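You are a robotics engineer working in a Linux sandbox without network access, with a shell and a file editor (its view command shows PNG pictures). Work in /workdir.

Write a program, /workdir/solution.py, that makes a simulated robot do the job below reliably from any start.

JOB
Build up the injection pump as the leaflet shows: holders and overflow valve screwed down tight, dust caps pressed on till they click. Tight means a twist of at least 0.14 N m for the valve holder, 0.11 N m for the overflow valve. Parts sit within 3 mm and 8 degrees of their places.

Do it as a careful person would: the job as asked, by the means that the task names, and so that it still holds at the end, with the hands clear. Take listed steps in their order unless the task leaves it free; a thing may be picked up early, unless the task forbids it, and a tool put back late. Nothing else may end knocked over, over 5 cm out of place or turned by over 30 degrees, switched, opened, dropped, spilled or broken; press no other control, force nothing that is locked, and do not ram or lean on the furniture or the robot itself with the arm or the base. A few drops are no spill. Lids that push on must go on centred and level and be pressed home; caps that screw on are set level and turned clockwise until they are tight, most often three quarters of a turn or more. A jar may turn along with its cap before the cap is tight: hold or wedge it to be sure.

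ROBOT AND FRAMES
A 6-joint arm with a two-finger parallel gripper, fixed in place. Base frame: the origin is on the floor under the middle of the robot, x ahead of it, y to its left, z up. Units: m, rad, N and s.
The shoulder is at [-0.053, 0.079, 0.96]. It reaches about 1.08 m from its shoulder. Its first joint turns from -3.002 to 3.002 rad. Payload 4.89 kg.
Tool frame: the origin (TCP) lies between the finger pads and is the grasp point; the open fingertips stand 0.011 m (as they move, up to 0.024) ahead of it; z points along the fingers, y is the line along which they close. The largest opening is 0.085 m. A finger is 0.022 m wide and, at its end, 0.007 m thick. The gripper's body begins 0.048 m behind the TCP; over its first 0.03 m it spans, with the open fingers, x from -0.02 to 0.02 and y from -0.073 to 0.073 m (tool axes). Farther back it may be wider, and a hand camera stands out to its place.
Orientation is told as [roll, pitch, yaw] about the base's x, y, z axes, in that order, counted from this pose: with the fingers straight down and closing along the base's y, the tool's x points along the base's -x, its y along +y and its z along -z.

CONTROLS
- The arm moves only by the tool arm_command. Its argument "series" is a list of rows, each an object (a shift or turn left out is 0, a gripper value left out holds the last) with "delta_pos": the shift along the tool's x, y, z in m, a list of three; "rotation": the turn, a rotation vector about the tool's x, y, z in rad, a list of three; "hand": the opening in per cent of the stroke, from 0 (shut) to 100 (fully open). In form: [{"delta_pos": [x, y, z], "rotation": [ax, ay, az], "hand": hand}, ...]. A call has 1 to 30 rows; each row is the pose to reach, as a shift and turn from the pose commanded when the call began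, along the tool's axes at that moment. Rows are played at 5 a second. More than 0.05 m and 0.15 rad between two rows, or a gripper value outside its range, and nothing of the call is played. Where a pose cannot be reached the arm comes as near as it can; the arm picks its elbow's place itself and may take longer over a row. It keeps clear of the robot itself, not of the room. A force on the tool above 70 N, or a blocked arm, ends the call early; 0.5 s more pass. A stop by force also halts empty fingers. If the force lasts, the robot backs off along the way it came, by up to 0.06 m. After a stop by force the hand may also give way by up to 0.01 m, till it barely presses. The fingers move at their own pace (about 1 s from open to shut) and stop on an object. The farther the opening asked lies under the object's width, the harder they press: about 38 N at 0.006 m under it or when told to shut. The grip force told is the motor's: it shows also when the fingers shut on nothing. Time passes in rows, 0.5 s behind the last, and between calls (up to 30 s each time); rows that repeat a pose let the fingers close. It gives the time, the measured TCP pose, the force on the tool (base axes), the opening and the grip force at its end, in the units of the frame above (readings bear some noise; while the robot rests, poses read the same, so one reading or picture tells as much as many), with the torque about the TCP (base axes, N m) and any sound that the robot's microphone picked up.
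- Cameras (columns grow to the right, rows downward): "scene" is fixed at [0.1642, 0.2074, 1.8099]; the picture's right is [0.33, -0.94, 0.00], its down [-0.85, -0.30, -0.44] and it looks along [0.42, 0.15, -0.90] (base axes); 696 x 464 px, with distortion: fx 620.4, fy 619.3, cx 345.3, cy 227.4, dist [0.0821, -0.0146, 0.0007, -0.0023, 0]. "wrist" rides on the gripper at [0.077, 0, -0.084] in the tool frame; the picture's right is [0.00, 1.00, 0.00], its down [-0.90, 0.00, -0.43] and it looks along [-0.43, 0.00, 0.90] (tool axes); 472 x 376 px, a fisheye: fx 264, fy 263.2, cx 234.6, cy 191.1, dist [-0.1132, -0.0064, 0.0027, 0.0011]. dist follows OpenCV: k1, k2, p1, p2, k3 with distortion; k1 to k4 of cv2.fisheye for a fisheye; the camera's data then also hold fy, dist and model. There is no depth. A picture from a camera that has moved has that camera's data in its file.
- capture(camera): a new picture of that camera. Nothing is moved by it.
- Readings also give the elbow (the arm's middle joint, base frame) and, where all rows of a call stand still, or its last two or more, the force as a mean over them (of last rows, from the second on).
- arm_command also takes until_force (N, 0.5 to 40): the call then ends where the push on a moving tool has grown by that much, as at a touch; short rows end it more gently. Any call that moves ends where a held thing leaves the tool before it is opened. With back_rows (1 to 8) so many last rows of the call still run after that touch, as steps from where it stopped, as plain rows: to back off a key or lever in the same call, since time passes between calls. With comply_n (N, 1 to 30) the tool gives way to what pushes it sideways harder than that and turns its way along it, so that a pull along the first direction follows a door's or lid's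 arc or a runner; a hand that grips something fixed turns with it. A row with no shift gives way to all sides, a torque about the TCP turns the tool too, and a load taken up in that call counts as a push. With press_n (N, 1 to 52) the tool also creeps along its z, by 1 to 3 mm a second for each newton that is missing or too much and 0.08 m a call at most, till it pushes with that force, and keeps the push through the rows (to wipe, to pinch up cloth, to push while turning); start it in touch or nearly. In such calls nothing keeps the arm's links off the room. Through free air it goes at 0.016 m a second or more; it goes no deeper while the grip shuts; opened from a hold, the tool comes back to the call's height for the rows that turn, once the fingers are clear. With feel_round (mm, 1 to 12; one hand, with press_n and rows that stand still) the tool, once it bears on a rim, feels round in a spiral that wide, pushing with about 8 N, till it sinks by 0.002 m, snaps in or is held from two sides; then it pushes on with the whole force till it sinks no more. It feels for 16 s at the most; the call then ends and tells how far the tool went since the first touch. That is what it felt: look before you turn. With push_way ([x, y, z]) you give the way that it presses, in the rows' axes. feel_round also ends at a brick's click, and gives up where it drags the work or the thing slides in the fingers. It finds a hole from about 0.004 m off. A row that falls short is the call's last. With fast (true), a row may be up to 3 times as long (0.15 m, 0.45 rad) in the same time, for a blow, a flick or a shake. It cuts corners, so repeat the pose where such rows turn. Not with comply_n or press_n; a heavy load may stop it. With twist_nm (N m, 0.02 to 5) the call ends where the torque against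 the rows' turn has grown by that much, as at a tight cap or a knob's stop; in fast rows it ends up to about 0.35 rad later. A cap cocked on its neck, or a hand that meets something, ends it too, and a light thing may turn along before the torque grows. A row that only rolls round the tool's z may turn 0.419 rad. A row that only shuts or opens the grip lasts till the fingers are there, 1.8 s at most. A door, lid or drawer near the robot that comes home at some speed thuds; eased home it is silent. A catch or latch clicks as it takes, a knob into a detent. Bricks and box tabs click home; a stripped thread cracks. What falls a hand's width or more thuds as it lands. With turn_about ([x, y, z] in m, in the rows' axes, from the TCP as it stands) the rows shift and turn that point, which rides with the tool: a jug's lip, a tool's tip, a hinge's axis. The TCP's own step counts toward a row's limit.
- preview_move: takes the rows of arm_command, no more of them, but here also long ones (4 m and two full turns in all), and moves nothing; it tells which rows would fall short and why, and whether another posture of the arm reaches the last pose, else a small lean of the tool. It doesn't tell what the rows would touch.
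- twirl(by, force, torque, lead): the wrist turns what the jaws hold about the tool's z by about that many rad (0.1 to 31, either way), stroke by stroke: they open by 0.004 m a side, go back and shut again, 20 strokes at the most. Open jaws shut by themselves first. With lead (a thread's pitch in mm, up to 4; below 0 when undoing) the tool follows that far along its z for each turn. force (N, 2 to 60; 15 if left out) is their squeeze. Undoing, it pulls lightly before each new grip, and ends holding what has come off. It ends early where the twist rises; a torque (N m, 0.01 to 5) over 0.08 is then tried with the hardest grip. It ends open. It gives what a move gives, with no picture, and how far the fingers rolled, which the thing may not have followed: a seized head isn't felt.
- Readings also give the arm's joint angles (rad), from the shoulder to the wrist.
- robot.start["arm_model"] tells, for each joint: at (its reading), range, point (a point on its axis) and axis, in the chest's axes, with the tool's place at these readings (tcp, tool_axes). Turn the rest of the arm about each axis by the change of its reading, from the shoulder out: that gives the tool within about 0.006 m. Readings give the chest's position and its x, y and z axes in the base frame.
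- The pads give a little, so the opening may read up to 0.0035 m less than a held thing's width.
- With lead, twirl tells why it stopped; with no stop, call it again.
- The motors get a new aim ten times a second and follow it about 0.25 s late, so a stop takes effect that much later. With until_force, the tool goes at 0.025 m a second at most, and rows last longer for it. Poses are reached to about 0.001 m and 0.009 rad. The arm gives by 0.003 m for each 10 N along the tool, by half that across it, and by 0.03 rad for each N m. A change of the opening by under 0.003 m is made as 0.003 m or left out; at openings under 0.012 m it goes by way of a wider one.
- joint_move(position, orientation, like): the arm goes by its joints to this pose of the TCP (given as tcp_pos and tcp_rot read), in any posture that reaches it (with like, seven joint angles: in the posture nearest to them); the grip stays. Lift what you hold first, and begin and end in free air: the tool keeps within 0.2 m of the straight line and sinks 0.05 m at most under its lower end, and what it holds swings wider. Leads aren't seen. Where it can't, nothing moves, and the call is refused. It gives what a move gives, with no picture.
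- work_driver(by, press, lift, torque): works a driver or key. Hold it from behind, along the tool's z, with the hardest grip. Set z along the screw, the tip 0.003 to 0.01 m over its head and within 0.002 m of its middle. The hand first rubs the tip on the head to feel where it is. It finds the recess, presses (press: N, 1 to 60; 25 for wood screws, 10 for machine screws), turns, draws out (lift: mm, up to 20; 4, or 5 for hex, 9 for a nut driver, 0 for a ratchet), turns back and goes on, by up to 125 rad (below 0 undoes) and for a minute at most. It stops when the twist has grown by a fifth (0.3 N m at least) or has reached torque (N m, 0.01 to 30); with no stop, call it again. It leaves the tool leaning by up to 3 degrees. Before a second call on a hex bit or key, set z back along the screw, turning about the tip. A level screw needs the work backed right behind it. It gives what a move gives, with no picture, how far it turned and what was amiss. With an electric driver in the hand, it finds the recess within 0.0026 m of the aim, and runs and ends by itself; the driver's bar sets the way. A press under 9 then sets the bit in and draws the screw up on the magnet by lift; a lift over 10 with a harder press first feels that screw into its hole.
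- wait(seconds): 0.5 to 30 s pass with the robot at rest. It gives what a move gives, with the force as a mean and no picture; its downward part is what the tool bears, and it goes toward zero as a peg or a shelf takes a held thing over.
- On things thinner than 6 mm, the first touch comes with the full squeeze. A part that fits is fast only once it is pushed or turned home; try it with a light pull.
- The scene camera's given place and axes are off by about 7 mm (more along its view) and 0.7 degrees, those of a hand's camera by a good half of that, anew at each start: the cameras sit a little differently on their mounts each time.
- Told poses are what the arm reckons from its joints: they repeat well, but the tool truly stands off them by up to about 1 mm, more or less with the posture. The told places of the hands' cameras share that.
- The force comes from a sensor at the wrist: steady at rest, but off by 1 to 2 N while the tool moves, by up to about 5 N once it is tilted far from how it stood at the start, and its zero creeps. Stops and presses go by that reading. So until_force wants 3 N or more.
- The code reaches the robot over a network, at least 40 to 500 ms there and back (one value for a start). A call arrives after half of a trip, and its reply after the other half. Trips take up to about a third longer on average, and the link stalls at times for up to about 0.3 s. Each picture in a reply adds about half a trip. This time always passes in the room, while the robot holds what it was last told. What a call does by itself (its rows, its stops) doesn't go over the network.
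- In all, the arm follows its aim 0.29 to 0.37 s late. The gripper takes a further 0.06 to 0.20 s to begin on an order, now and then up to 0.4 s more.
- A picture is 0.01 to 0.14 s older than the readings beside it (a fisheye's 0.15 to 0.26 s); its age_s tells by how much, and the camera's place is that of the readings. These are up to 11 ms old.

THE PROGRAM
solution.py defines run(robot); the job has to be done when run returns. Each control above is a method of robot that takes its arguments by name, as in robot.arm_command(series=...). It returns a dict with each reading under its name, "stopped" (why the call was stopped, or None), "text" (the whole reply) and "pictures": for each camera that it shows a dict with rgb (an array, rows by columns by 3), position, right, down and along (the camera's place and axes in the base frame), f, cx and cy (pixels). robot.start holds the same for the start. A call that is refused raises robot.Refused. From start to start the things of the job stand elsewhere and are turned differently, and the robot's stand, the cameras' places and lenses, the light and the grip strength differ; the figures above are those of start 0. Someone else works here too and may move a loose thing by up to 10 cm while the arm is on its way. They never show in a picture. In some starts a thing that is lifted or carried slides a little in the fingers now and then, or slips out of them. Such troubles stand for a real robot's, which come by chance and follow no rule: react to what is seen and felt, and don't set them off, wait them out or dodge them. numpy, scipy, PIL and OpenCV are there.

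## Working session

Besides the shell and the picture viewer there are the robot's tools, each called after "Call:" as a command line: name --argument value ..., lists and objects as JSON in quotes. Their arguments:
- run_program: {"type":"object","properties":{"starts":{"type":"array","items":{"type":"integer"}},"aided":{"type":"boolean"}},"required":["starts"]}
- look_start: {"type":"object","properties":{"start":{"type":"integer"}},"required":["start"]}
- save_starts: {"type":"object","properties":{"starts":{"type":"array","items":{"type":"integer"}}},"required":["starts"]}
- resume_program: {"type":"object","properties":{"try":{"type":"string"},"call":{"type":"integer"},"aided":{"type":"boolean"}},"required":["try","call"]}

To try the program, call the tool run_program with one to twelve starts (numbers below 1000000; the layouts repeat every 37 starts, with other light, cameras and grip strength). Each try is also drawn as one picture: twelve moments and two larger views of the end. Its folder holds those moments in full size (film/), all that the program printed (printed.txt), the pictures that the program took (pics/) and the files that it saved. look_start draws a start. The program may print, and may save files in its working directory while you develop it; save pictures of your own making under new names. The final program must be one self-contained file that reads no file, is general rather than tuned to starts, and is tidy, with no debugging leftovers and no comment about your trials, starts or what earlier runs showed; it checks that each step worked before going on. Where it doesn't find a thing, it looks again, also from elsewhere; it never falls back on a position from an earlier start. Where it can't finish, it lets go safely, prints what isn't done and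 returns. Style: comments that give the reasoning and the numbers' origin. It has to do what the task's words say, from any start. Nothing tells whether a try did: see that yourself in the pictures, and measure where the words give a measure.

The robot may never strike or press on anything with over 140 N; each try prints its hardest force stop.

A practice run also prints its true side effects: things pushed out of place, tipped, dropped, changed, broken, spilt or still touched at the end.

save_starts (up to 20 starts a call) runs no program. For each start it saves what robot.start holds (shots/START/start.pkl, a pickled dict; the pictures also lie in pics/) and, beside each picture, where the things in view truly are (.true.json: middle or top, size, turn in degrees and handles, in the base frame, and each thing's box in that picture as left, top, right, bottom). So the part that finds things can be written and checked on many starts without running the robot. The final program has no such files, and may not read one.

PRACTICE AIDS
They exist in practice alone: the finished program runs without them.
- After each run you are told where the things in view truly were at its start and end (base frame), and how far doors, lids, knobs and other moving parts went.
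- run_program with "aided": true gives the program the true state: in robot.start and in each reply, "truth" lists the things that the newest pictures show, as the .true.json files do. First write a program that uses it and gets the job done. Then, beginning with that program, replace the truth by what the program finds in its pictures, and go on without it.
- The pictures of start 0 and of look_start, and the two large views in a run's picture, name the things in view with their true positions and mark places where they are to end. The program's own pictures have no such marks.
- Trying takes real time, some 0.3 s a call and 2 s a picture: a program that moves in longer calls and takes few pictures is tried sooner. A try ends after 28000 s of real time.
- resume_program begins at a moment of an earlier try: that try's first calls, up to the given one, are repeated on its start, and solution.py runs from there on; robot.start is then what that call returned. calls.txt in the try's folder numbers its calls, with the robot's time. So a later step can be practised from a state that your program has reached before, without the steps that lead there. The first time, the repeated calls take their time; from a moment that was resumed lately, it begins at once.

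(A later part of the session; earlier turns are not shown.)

View /workdir/v/c0.png

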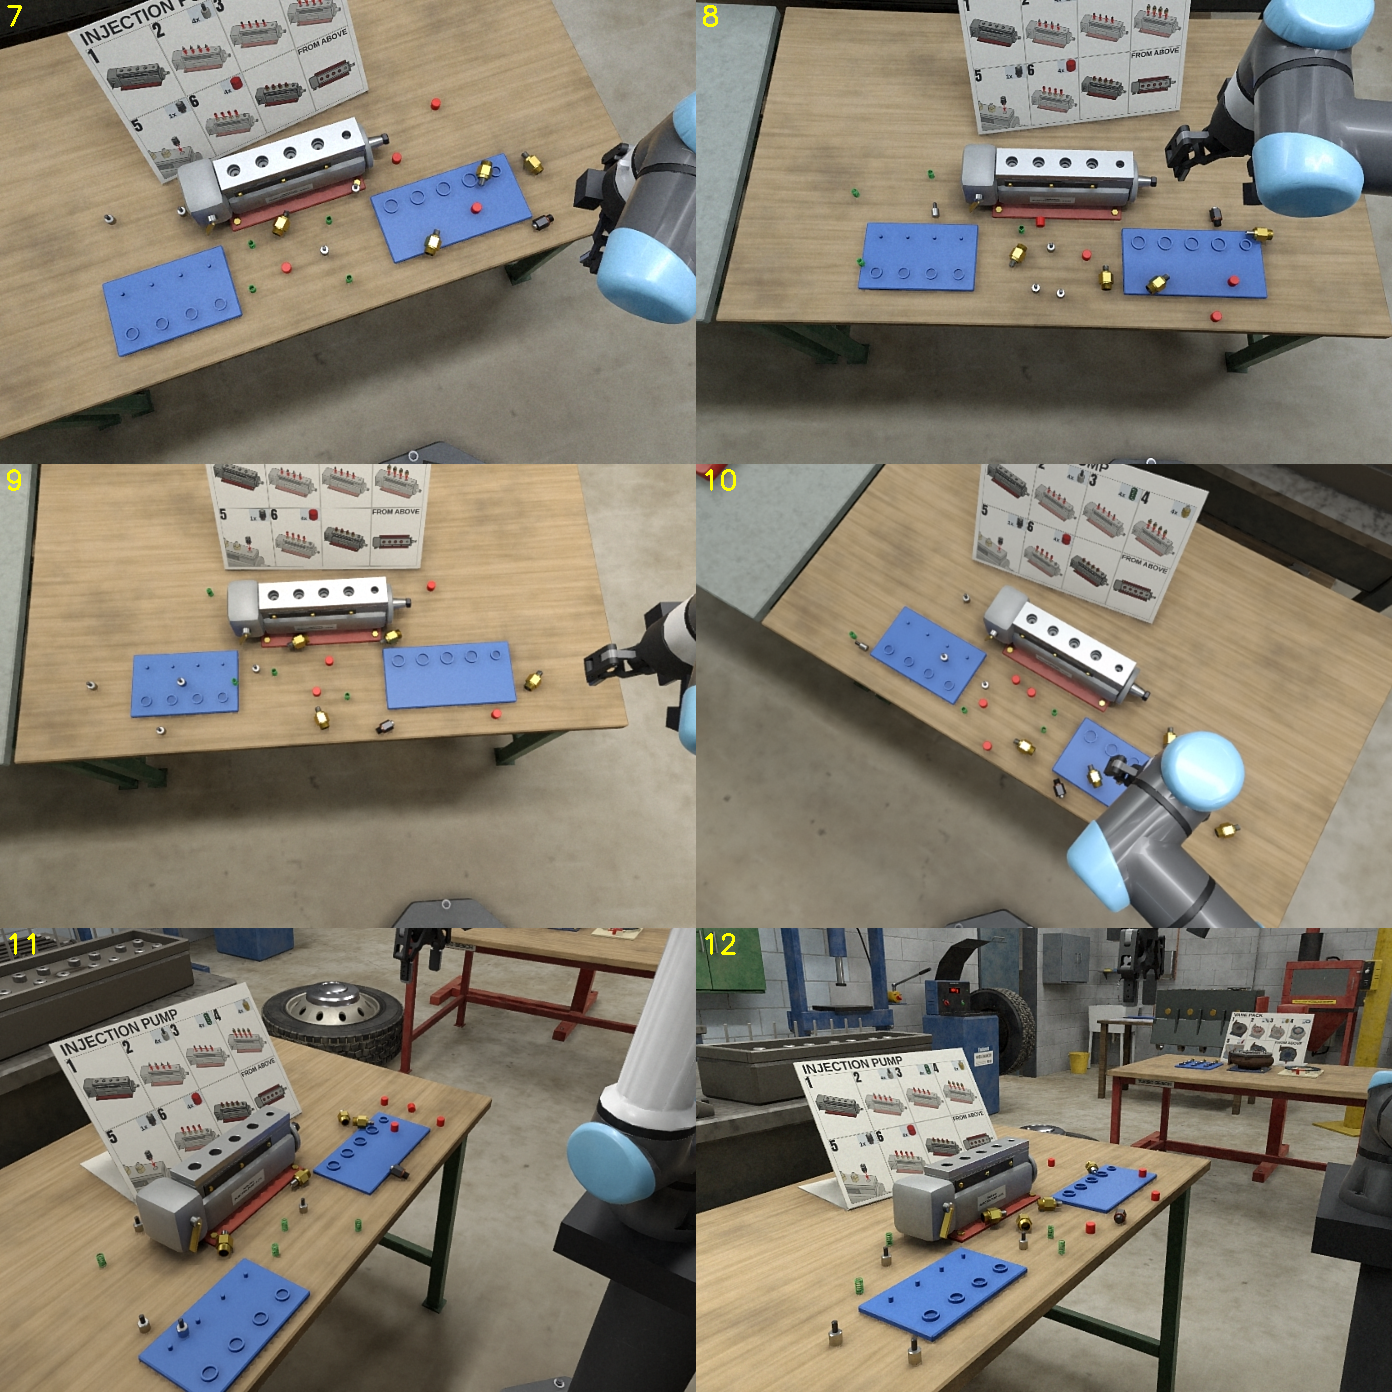

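View /workdir/v/c1.png

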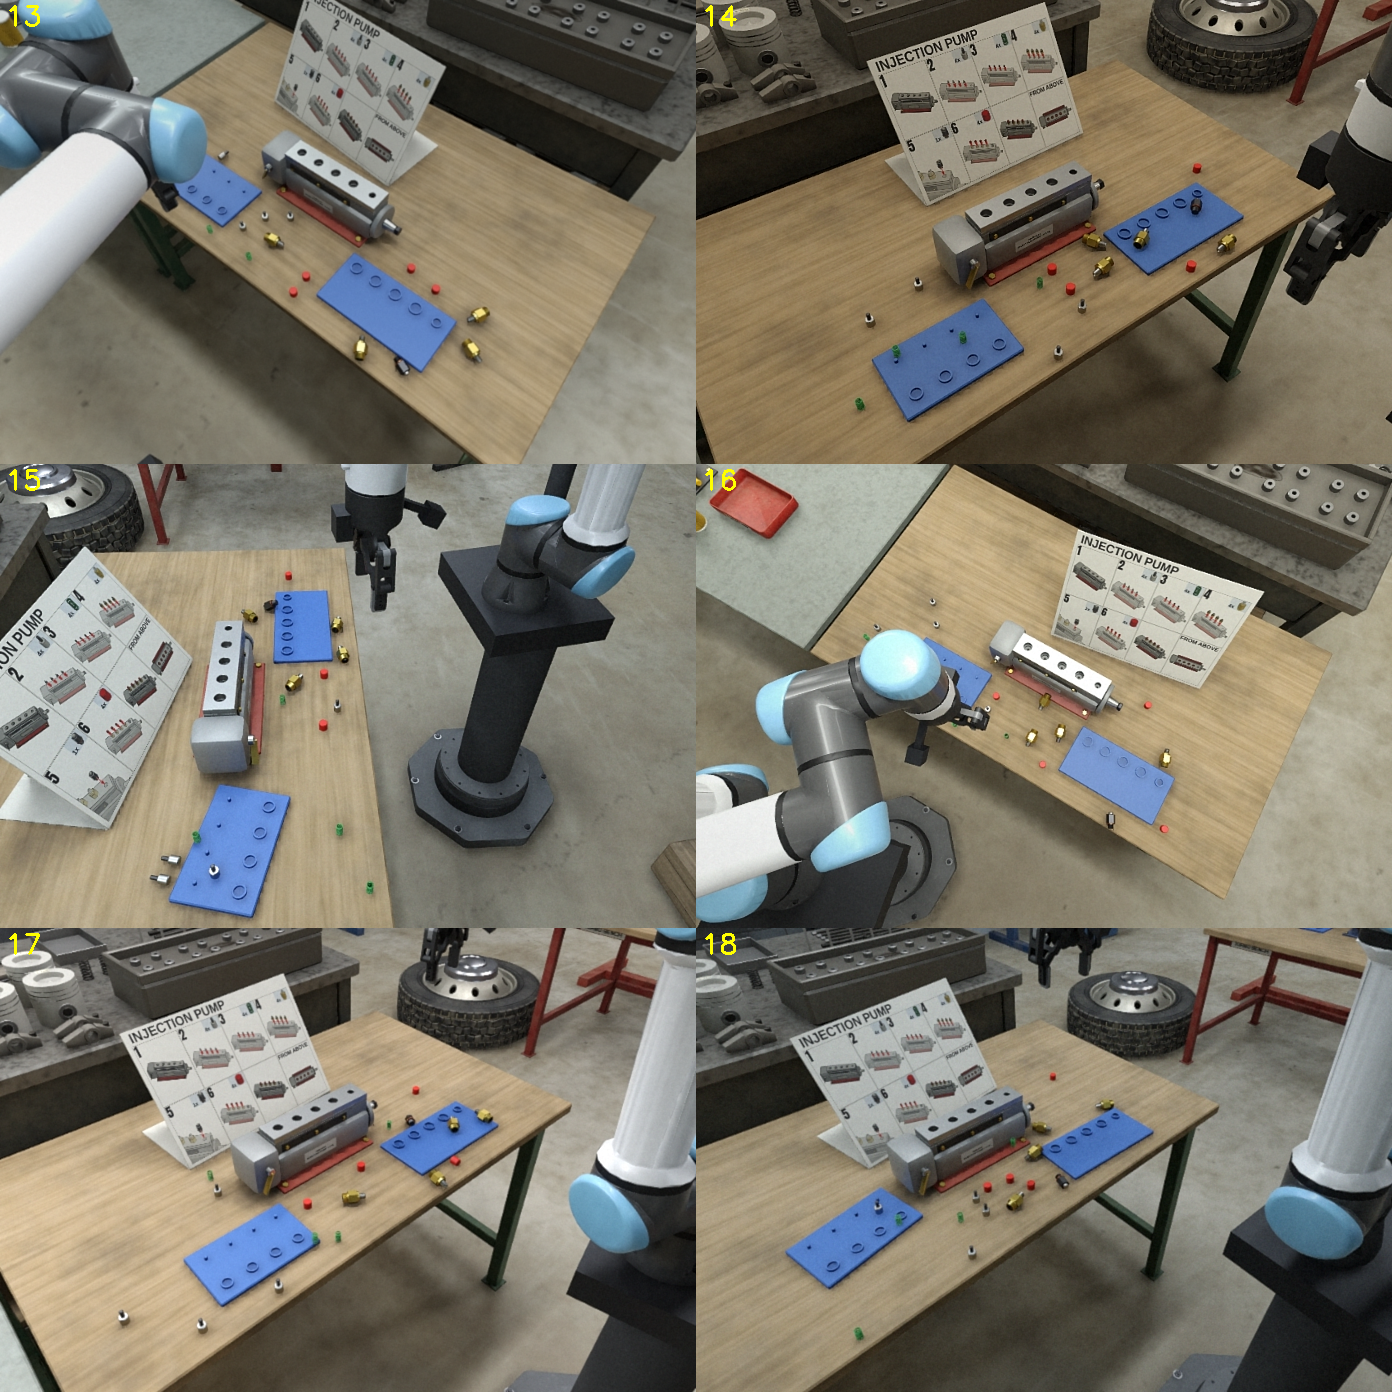

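View /workdir/v/c2.png

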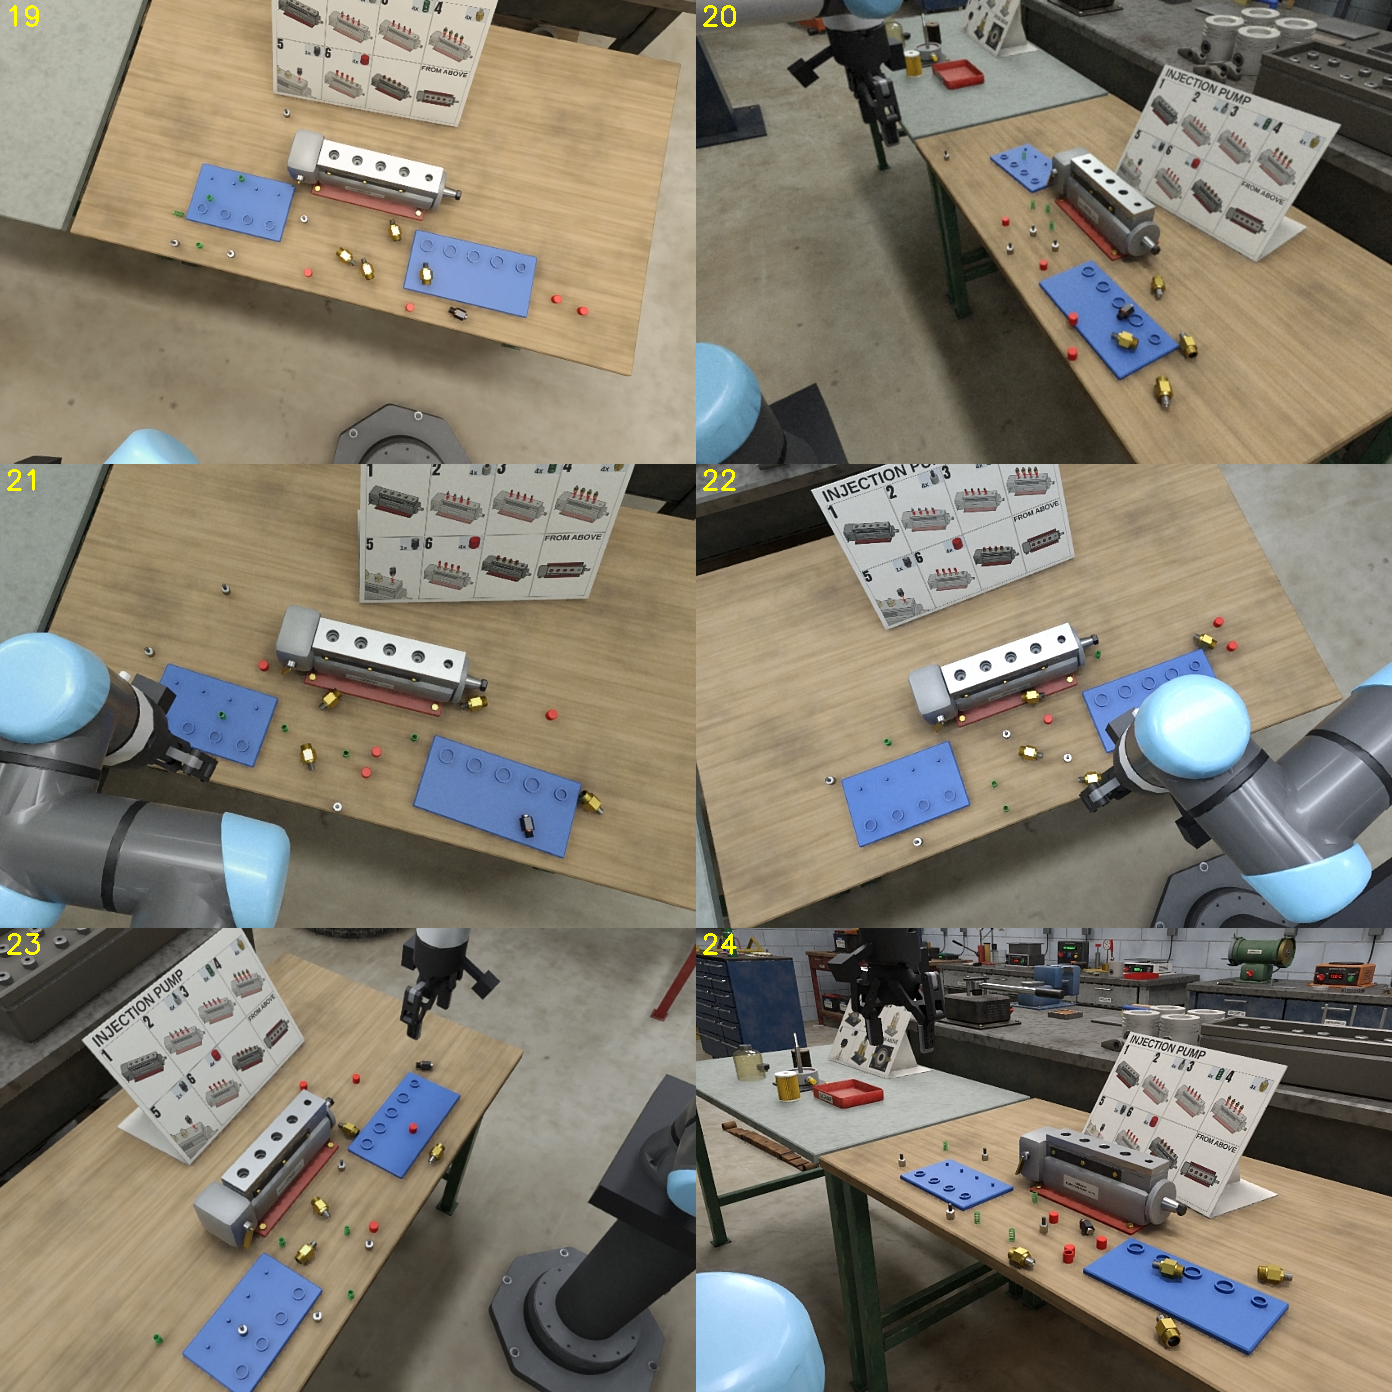

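View /workdir/v/c3.png

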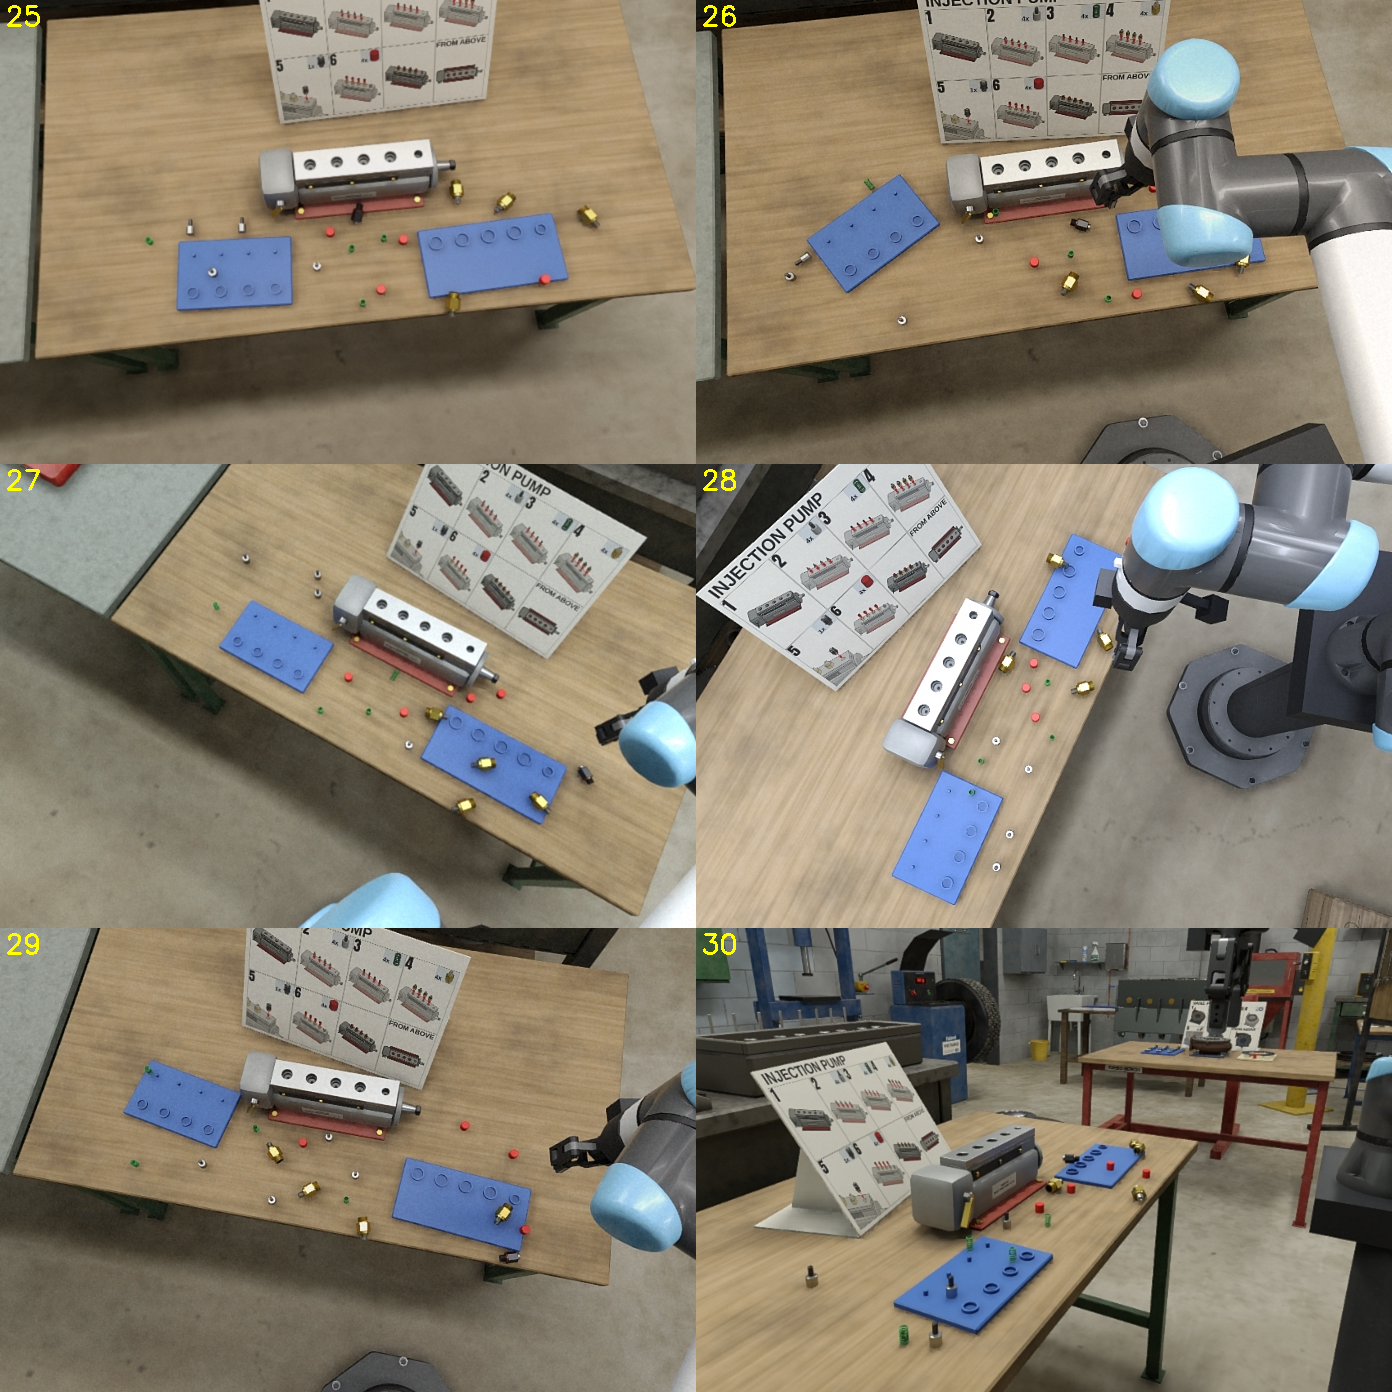

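View /workdir/v/c4.png

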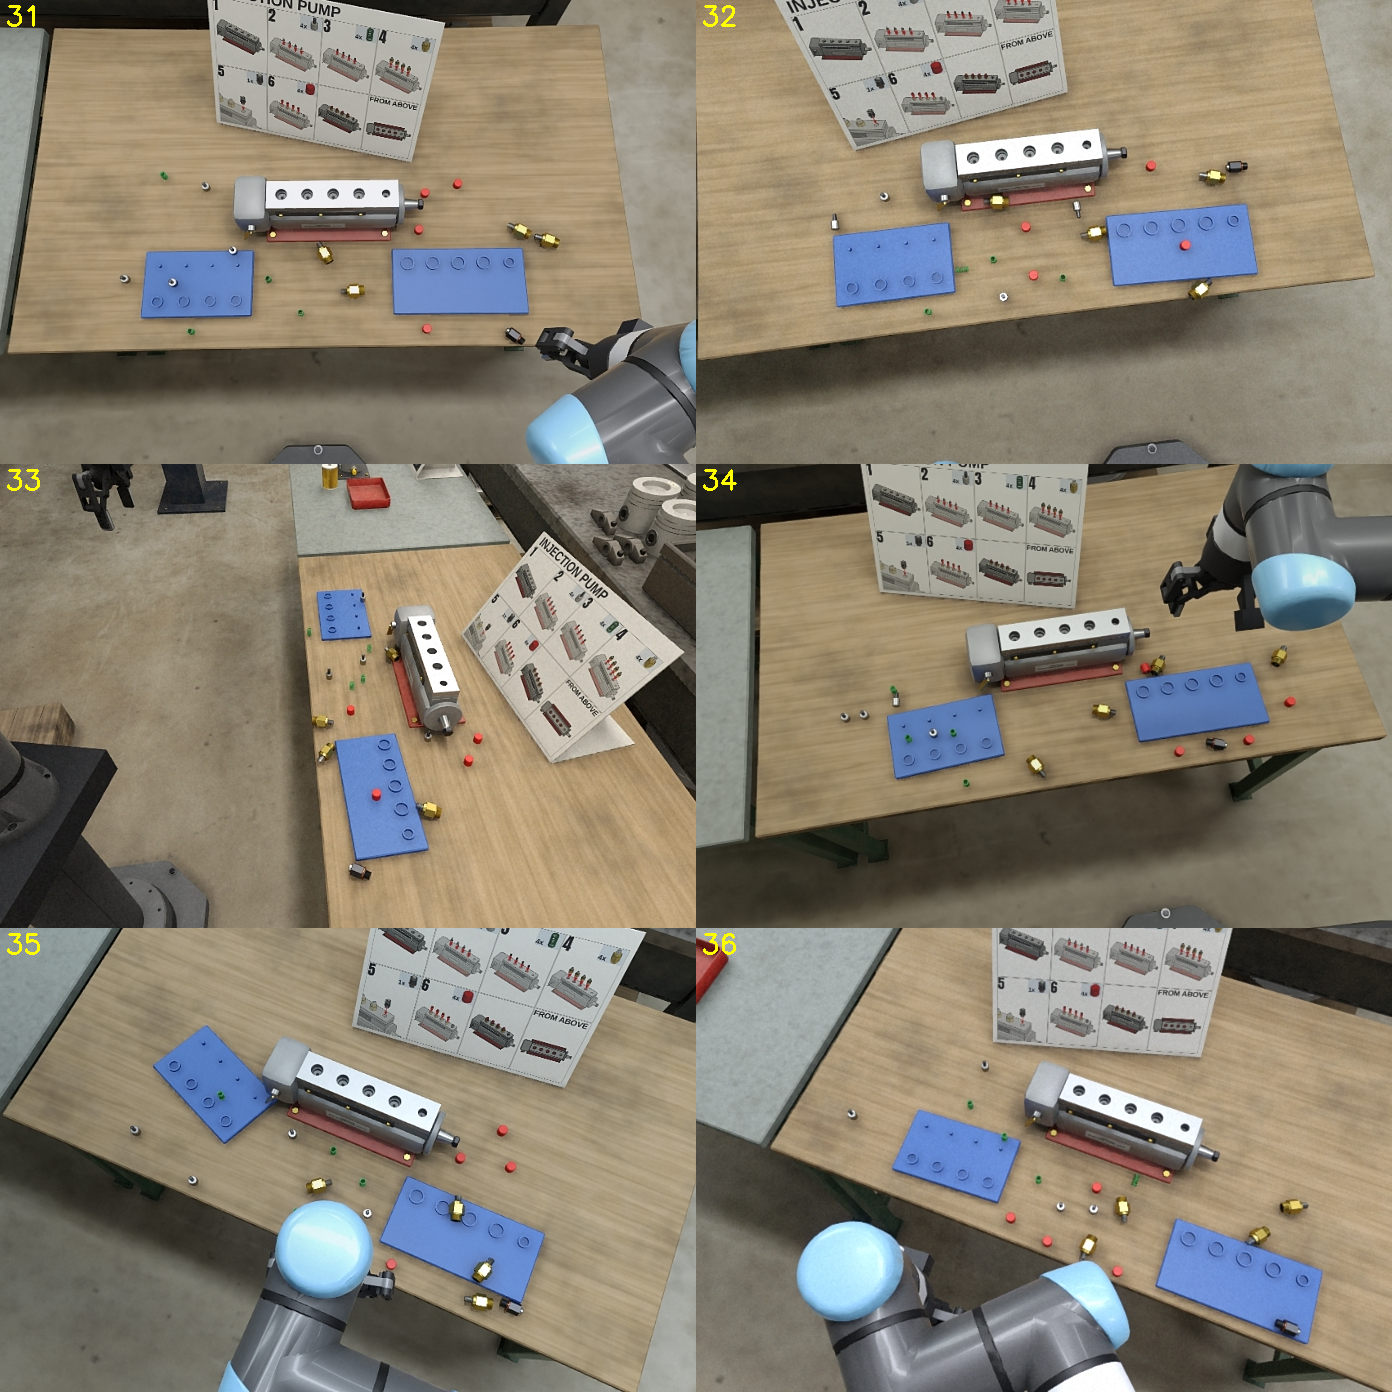

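```bash
cd /workdir; cat > solution.py <<'EOF'
import numpy as np, time, os, sys, pickle
from scipy.spatial.transform import Rotation as Rot
R0=np.diag([-1.,1,-1])
def rpy2R(r): return Rot.from_euler('xyz',r).as_matrix()@R0
class A:
    def __init__(s,robot):
        s.r=robot; s.last=robot.start
        s.p=np.array(robot.start['tcp_pos']); s.R=rpy2R(robot.start['tcp_rot'])
    def go(s,p,R,hand=None,**kw):
        p=np.array(p,float)
        d=s.R.T@(p-s.p); rv=Rot.from_matrix(s.R.T@R).as_rotvec()
        n=max(1,int(np.ceil(max(np.linalg.norm(d)/0.045,np.linalg.norm(rv)/0.14))))
        rows=[dict(delta_pos=list(d*k/n),rotation=list(rv*k/n)) for k in range(1,n+1)]
        if hand is not None:
            for r in rows: r['hand']=hand
        t=time.time()
        o=s.r.arm_command(series=rows,**kw)
        s.p=p;s.R=R;s.last=o
        e=np.array(o['tcp_pos'])-p; er=Rot.from_matrix(rpy2R(o['tcp_rot'])@R.T).as_rotvec()
        print('go',n,'rows %.1fs'%(time.time()-t),o['clock'],np.round(e*1000,1),np.round(er,4),o['stopped'],list(o['pictures']),o['contact_force'],o['opening'])
        return o
def run(robot):
    print(os.getcwd(),os.listdir('.'),sys.version,os.cpu_count(),os.path.exists('/workdir/shots'))
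    print([x for x in dir(robot) if not x.startswith('__')])
    print(robot.start.get('truth'))
    a=A(robot)
    o=a.go([0.55,0.33,1.05],rpy2R([0,0,0])); print(o['text']); print(list(o))
    def cap():
        t=time.time();o=robot.capture(camera='wrist');print('cap %.1f'%(time.time()-t),o['clock'],o['tcp_pos'],o['tcp_rot']);return o
    o=cap(); print(o['text'],list(o))
    a.go([0.72,0.33,0.95],rpy2R([0,0,0]));cap()
    a.go([0.72,0.33,0.91],rpy2R([0,0,0]));cap()
    a.go([0.72,0.33,0.95],rpy2R([0,-0.7,0]));cap()
    a.go([0.55,0.42,0.90],rpy2R([0,0,0]));cap()
    a.go([0.55,0.42,0.82],rpy2R([0,0,0]));cap()
    a.go([0.55,0.42,0.82],rpy2R([0,0,0]),hand=0);cap()
    a.go([0.55,0.42,0.82],rpy2R([0,0,0]),hand=30);cap()
    a.go([0.56,0.45,0.82],rpy2R([0,-0.7,0]),hand=100);cap()
    print(robot.preview_move(series=[dict(delta_pos=[0,0,-0.1],rotation=[0,-0.8,0])]))
    a.go([0.56,0.45,0.9],rpy2R([0,0,0]))
    a.go([0.56,-0.07,0.83],rpy2R([0,0,0]));cap()
    o=robot.capture(camera='scene'); print(o.get('truth'))
EOF
```

```text
(no output)
```

Call:
run_program --starts '[0]' --aided true

```text
start 0: the program crashed; ended at 3 s after 2 calls; force stops 0; side effects: none; picture: runs/003_start0/film.png
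truly, at the start (base frame, m): delivery valve middle [0.566, 0.436, 0.755], turned -146.0 degrees; delivery spring middle [0.571, 0.67, 0.745], turned -114.0 degrees; delivery valve middle [0.521, 0.557, 0.755], turned 92.0 degrees; delivery spring middle [0.671, 0.691, 0.76], turned -153.0 degrees; delivery valve middle [0.637, 0.475, 0.755], turned 159.0 degrees; delivery spring middle [0.576, 0.567, 0.76], turned 36.0 degrees; delivery valve middle [0.589, 0.315, 0.755], turned 49.0 degrees; delivery spring middle [0.59, 0.469, 0.75], turned 141.0 degrees; valve holder middle [0.519, 0.391, 0.752], turned 103.0 degrees; dust cap middle [0.547, 0.487, 0.749], turned 30.0 degrees; valve holder middle [0.599, 0.367, 0.752], turned -37.0 degrees; dust cap middle [0.801, -0.021, 0.749], turned -10.0 degrees; valve holder middle [0.566, 0.167, 0.762], turned 153.0 degrees; dust cap middle [0.68, 0.13, 0.748], turned -103.0 degrees; valve holder middle [0.508, 0.102, 0.752], turned 116.0 degrees; dust cap middle [0.561, -0.071, 0.758], turned 0.0 degrees
truly, at the end (base frame, m): delivery valve middle [0.566, 0.436, 0.755], turned -146.0 degrees; delivery spring middle [0.571, 0.67, 0.745], turned -114.0 degrees; delivery valve middle [0.521, 0.557, 0.755], turned 92.0 degrees; delivery spring middle [0.671, 0.691, 0.76], turned -153.0 degrees; delivery valve middle [0.637, 0.475, 0.755], turned 159.0 degrees; delivery spring middle [0.576, 0.567, 0.76], turned 36.0 degrees; delivery valve middle [0.589, 0.315, 0.755], turned 49.0 degrees; delivery spring middle [0.59, 0.469, 0.75], turned 141.0 degrees; valve holder middle [0.519, 0.391, 0.752], turned 103.0 degrees; dust cap middle [0.547, 0.487, 0.749], turned 30.0 degrees; valve holder middle [0.599, 0.367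, 0.752], turned -37.0 degrees; dust cap middle [0.801, -0.021, 0.749], turned -10.0 degrees; valve holder middle [0.566, 0.167, 0.762], turned 153.0 degrees; dust cap middle [0.68, 0.13, 0.748], turned -103.0 degrees; valve holder middle [0.508, 0.102, 0.752], turned 116.0 degrees; dust cap middle [0.561, -0.071, 0.758], turned 0.0 degrees
4, 0.761]}, {'name': 'valve holder', 'centre': [0.519, 0.391, 0.752], 'size': [0.028, 0.024, 0.046], 'yaw': 103.0, 'tilt': 90, 'foot_top_z': [0.74, 0.764]}, {'name': 'dust cap', 'centre': [0.547, 0.487, 0.749], 'size': [0.017, 0.017, 0.017], 'yaw': 30.0, 'tilt': 0, 'foot_top_z': [0.74, 0.757]}, {'name': 'valve holder', 'centre': [0.599, 0.367, 0.752], 'size': [0.028, 0.024, 0.046], 'yaw': -37.0, 'tilt': 90, 'foot_top_z': [0.74, 0.764]}, {'name': 'dust cap', 'centre': [0.801, -0.021, 0.749], 'size': [0.017, 0.017, 0.017], 'yaw': -10.0, 'tilt': 0, 'foot_top_z': [0.74, 0.757]}, {'name': 'valve holder', 'centre': [0.566, 0.167, 0.762], 'size': [0.028, 0.024, 0.046], 'yaw': 153.0, 'tilt': 90, 'foot_top_z': [0.75, 0.774]}, {'name': 'dust cap', 'centre': [0.68, 0.13, 0.748], 'size': [0.017, 0.017, 0.017], 'yaw': -103.0, 'tilt': 88, 'foot_top_z': [0.74, 0.757]}, {'name': 'valve holder', 'centre': [0.508, 0.102, 0.752], 'size': [0.028, 0.024, 0.046], 'yaw': 116.0, 'tilt': 90, 'foot_top_z': [0.74, 0.764]}, {'name': 'dust cap', 'centre': [0.561, -0.071, 0.758], 'size': [0.017, 0.017, 0.017], 'yaw': 0.0, 'tilt': 0, 'foot_top_z': [0.75, 0.767]}]
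go 9 rows 2.7s 2.7 [0.7 0.  0.2] [0.    0.002 0.   ] None [] [-0.9, -0.3, 0.0] 0.0851
clock: 2.7
tcp_pos: [0.5507, 0.33, 1.0502]
tcp_rot: [0.0, 0.002, 0.0]
contact_force: [-0.9, -0.3, 0.0]
torque: [0.03, -0.12, 0.0]
opening: 0.0851
gripper_force: 0.1
joint angles: [0.363, 0.222, 0.0, 1.56, 1.78, 1.569, 0.363]
elbow: [0.1451, 0.0399, 1.3752]
joints allow a turn about the tool's z of: [2.618, -3.316]
chest position: [0.0, -0.0001, 0.9599]
chest axes: [[1.0, -0.0001, 0.0], [0.0001, 1.0, 0.0], [0.0, 0.0, 1.0]]
['stopped', 'text', 'clock', 'tcp_pos', 'tcp_rot', 'contact_force', 'torque', 'opening', 'gripper_force', 'joint angles', 'elbow', "joints allow a turn about the tool's z of", 'chest position', 'chest axes', 'truth', 'pictures']
Traceback (most recent call last):
  File "solution.py", line 30, in run
    o=cap(); print(o['text'],list(o))
  File "solution.py", line 29, in cap
    t=time.time();o=robot.capture(camera='wrist');print('cap %.1f'%(time.time()-t),o['clock'],o['tcp_pos'],o['tcp_rot']);return o
                                                                                   ~^^^^^^^^^
KeyError: 'clock'
```

```bash
cd /workdir; head -c 900 runs/003_start0/printed.txt; ls -R runs/003_start0 | head -30; sed -i "s/,o\['clock'\],o\['tcp_pos'\],o\['tcp_rot'\]);return o/);return o/; s/    print(robot.start.get('truth'))//; s/print(o.get('truth'))//" solution.py
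```

```text
/workdir/runs/003_start0 ['.link', 'solution.py', 'printed.txt', 'pics'] 3.13.15 (main, Aug  5 2026, 12:25:43) [GCC 15.3.0] 2 True
['Refused', '_answer', '_n', 'start']
[{'name': 'delivery valve', 'centre': [0.566, 0.436, 0.755], 'size': [0.015, 0.015, 0.03], 'yaw': -146.0, 'tilt': 0, 'foot_top_z': [0.74, 0.77]}, {'name': 'delivery spring', 'centre': [0.571, 0.67, 0.745], 'size': [0.011, 0.01, 0.021], 'yaw': -114.0, 'tilt': 90, 'foot_top_z': [0.738, 0.752]}, {'name': 'delivery valve', 'centre': [0.521, 0.557, 0.755], 'size': [0.015, 0.015, 0.03], 'yaw': 92.0, 'tilt': 0, 'foot_top_z': [0.74, 0.77]}, {'name': 'delivery spring', 'centre': [0.671, 0.691, 0.76], 'size': [0.011, 0.01, 0.021], 'yaw': -153.0, 'tilt': 0, 'foot_top_z': [0.75, 0.771]}, {'name': 'delivery valve', 'centre': [0.637, 0.475, 0.755], 'size': [0.015, 0.015, 0.03], 'yaw': 159.0, 'tilt': 0, 'foot_top_z': [0.74, 0.77]}, {'naruns/003_start0:
calls.txt
film
film.png
pics
printed.txt
solution.py

runs/003_start0/film:
00_0s.png
01_0s.png
02_0s.png
03_0s.png
04_0s.png
05_0s.png
06_3s.png
07_3s.png
08_3s.png
09_3s.png
10_3s.png
11_3s.png

runs/003_start0/pics:
000_scene.json
000_scene.png
000_wrist.json
000_wrist.png
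002_wrist.json
002_wrist.png
```

Call:
run_program --starts '[0]' --aided true

```text
start 0: the program ran to its end; ended at 30 s after 23 calls; force stops 0; side effects: none; picture: runs/004_start0/film.png
truly, at the start (base frame, m): delivery valve middle [0.566, 0.436, 0.755], turned -146.0 degrees; delivery spring middle [0.571, 0.67, 0.745], turned -114.0 degrees; delivery valve middle [0.521, 0.557, 0.755], turned 92.0 degrees; delivery spring middle [0.671, 0.691, 0.76], turned -153.0 degrees; delivery valve middle [0.637, 0.475, 0.755], turned 159.0 degrees; delivery spring middle [0.576, 0.567, 0.76], turned 36.0 degrees; delivery valve middle [0.589, 0.315, 0.755], turned 49.0 degrees; delivery spring middle [0.59, 0.469, 0.75], turned 141.0 degrees; valve holder middle [0.519, 0.391, 0.752], turned 103.0 degrees; dust cap middle [0.547, 0.487, 0.749], turned 30.0 degrees; valve holder middle [0.599, 0.367, 0.752], turned -37.0 degrees; dust cap middle [0.801, -0.021, 0.749], turned -10.0 degrees; valve holder middle [0.566, 0.167, 0.762], turned 153.0 degrees; dust cap middle [0.68, 0.13, 0.748], turned -103.0 degrees; valve holder middle [0.508, 0.102, 0.752], turned 116.0 degrees; dust cap middle [0.561, -0.071, 0.758], turned 0.0 degrees
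truly, at the end (base frame, m): delivery valve middle [0.566, 0.436, 0.755], turned -146.0 degrees; delivery spring middle [0.571, 0.67, 0.745], turned -114.0 degrees; delivery valve middle [0.521, 0.557, 0.755], turned 92.0 degrees; delivery spring middle [0.671, 0.691, 0.76], turned -153.0 degrees; delivery valve middle [0.637, 0.475, 0.755], turned 159.0 degrees; delivery spring middle [0.576, 0.567, 0.76], turned 36.0 degrees; delivery valve middle [0.589, 0.315, 0.755], turned 49.0 degrees; delivery spring middle [0.59, 0.469, 0.75], turned 141.0 degrees; valve holder middle [0.519, 0.391, 0.752], turned 103.0 degrees; dust cap middle [0.547, 0.487, 0.749], turned 30.0 degrees; valve holder middle [0.599, 0.367, 0.752], turned -37.0 degrees; dust cap middle [0.801, -0.021, 0.749], turned -10.0 degrees; valve holder middle [0.566, 0.167, 0.762], turned 153.0 degrees; dust cap middle [0.68, 0.13, 0.748], turned -103.0 degrees; valve holder middle [0.508, 0.102, 0.752], turned 116.0 degrees; dust cap middle [0.561, -0.071, 0.758], turned 0.0 degrees
ame': 'delivery valve', 'centre': [0.566, 0.436, 0.755], 'size': [0.015, 0.015, 0.03], 'yaw': -146.0, 'tilt': 0, 'foot_top_z': [0.74, 0.77]}, {'name': 'delivery spring', 'centre': [0.571, 0.67, 0.745], 'size': [0.011, 0.01, 0.021], 'yaw': -114.0, 'tilt': 90, 'foot_top_z': [0.738, 0.752]}, {'name': 'delivery valve', 'centre': [0.521, 0.557, 0.755], 'size': [0.015, 0.015, 0.03], 'yaw': 92.0, 'tilt': 0, 'foot_top_z': [0.74, 0.77]}, {'name': 'delivery spring', 'centre': [0.671, 0.691, 0.76], 'size': [0.011, 0.01, 0.021], 'yaw': -153.0, 'tilt': 0, 'foot_top_z': [0.75, 0.771]}, {'name': 'delivery valve', 'centre': [0.637, 0.475, 0.755], 'size': [0.015, 0.015, 0.03], 'yaw': 159.0, 'tilt': 0, 'foot_top_z': [0.74, 0.77]}, {'name':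 'delivery spring', 'centre': [0.576, 0.567, 0.76], 'size': [0.011, 0.01, 0.021], 'yaw': 36.0, 'tilt': 0, 'foot_top_z': [0.75, 0.771]}, {'name': 'delivery valve', 'centre': [0.589, 0.315, 0.755], 'size': [0.015, 0.015, 0.03], 'yaw': 49.0, 'tilt': 0, 'foot_top_z': [0.74, 0.77]}, {'name': 'delivery spring', 'centre': [0.59, 0.469, 0.75], 'size': [0.011, 0.01, 0.021], 'yaw': 141.0, 'tilt': 0, 'foot_top_z': [0.74, 0.761]}, {'name': 'valve holder', 'centre': [0.519, 0.391, 0.752], 'size': [0.028, 0.024, 0.046], 'yaw': 103.0, 'tilt': 90, 'foot_top_z': [0.74, 0.764]}, {'name': 'dust cap', 'centre': [0.547, 0.487, 0.749], 'size': [0.017, 0.017, 0.017], 'yaw': 30.0, 'tilt': 0, 'foot_top_z': [0.74, 0.757]}, {'name': 'valve holder', 'centre': [0.599, 0.367, 0.752], 'size': [0.028, 0.024, 0.046], 'yaw': -37.0, 'tilt': 90, 'foot_top_z': [0.74, 0.764]}, {'name': 'dust cap', 'centre': [0.801, -0.021, 0.749], 'size': [0.017, 0.017, 0.017], 'yaw': -10.0, 'tilt': 0, 'foot_top_z': [0.74, 0.757]}, {'name': 'valve holder', 'centre': [0.566, 0.167, 0.762], 'size': [0.028, 0.024, 0.046], 'yaw': 153.0, 'tilt': 90, 'foot_top_z': [0.75, 0.774]}, {'name': 'dust cap', 'centre': [0.68, 0.13, 0.748], 'size': [0.017, 0.017, 0.017], 'yaw': -103.0, 'tilt': 88, 'foot_top_z': [0.74, 0.757]}, {'name': 'valve holder', 'centre': [0.508, 0.102, 0.752], 'size': [0.028, 0.024, 0.046], 'yaw': 116.0, 'tilt': 90, 'foot_top_z': [0.74, 0.764]}, {'name': 'dust cap', 'centre': [0.561, -0.071, 0.758], 'size': [0.017, 0.017, 0.017], 'yaw': 0.0, 'tilt': 0, 'foot_top_z': [0.75, 0.767]}], 'pictures': {}}
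go 5 rows 2.0s 25.3 [-0.2 -0.2  0.2] [ 0.    -0.002  0.003] None [] [-0.3, 0.0, 0.0] 0.0847
go 12 rows 3.0s 28.7 [-0.1 -0.1 -0.2] [0.002 0.    0.003] None [] [-0.2, 0.0, 0.2] 0.0847
cap 1.3
```

```bash
cd /workdir; cut -c1-330 runs/004_start0/printed.txt | tail -n +18; cat runs/004_start0/calls.txt | head -8; ls runs/004_start0/pics | grep png; cat > mont.py <<'EOF'
import sys,cv2,numpy as np
def mont(ims,cols,out,scale=1,labels=None):
    ims=[cv2.resize(i,None,fx=scale,fy=scale,interpolation=cv2.INTER_CUBIC) if scale!=1 else i.copy() for i in ims]
    h=max(i.shape[0] for i in ims);w=max(i.shape[1] for i in ims)
    rows=(len(ims)+cols-1)//cols
    M=np.zeros((rows*h,cols*w,3),np.uint8)
    for k,i in enumerate(ims):
        if labels: cv2.putText(i,str(labels[k]),(3,14),0,0.45,(0,255,255),1)
        M[k//cols*h:k//cols*h+i.shape[0],k%cols*w:k%cols*w+i.shape[1]]=i
    cv2.imwrite(out,M)
if __name__=='__main__':
    cols=int(sys.argv[1]);sc=float(sys.argv[2]);fs=sys.argv[3:]
    mont([cv2.imread(f) for f in fs],cols,'/workdir/v/m.png',sc,[f.split('/')[-1][:-4] for f in fs])
EOF
python3 mont.py 2 1.7 $(ls runs/004_start0/pics/*wrist.png | sed -n 2,5p); cp v/m.png v/m1.png;  python3 mont.py 2 1.7 $(ls runs/004_start0/pics/*wrist.png | sed -n 6,11p)
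```

```text
taken ['stopped', 'text', 'taken', 'truth', 'pictures']
go 5 rows 1.8s 6.0 [-0.5  0.4  0. ] [0.    0.002 0.   ] None [] [-0.5, -0.3, 0.2] 0.0851
cap 1.3
go 1 rows 1.8s 8.5 [ 0.4 -0.1  0.5] [0. 0. 0.] None [] [-0.4, 0.1, 0.1] 0.0851
cap 1.1
go 5 rows 1.7s 11.0 [0.  0.3 0.9] [ 0.0031 -0.001   0.0046] None [] [0.6, -1.7, 0.8] 0.0851
cap 1.2
go 5 rows 1.9s 13.4 [-0.2  0.1  0.9] [-0.002 -0.007  0.002] None [] [-0.1, -0.3, 0.2] 0.0851
cap 1.0
go 2 rows 1.1s 15.2 [0.6 0.4 1. ] [ 0.    -0.005  0.004] None [] [-0.5, -0.1, 0.3] 0.0851
cap 1.0
go 1 rows 1.8s 18.0 [0.3 0.2 0.8] [ 0.    -0.005  0.004] None [] [-0.2, 0.2, 0.2] 0.0
cap 1.3
go 1 rows 1.5s 20.2 [0.3 0.2 0.8] [ 0.    -0.005  0.002] None [] [-0.5, -0.3, 0.8] 0.0258
cap 1.0
go 5 rows 1.9s 22.6 [ 0.5 -0.4  1. ] [-0.0015  0.002  -0.0053] None [] [0.8, -1.8, 1.0] 0.0847
cap 1.1
{'stopped': None, 'text': 'every row is in reach', 'every row is in reach': '', 'truth': [{'name': 'delivery valve', 'centre': [0.566, 0.436, 0.755], 'size': [0.015, 0.015, 0.03], 'yaw': -146.0, 'tilt': 0, 'foot_top_z': [0.74, 0.77]}, {'name': 'delivery spring', 'centre': [0.571, 0.67, 0.745], 'size': [0.011, 0.01, 0.021], 'yaw'
go 5 rows 2.0s 25.3 [-0.2 -0.2  0.2] [ 0.    -0.002  0.003] None [] [-0.3, 0.0, 0.0] 0.0847
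go 12 rows 3.0s 28.7 [-0.1 -0.1 -0.2] [0.002 0.    0.003] None [] [-0.2, 0.0, 0.2] 0.0847
cap 1.3
1 3.6 s arm_command
2 3.9 s capture
3 6.0 s arm_command
4 6.3 s capture
5 8.5 s arm_command
6 8.8 s capture
7 11.0 s arm_command
8 11.2 s capture
000_scene.png
000_wrist.png
002_wrist.png
005_wrist.png
007_wrist.png
009_wrist.png
012_wrist.png
014_wrist.png
017_wrist.png
019_wrist.png
021_wrist.png
027_wrist.png
028_scene.png
```

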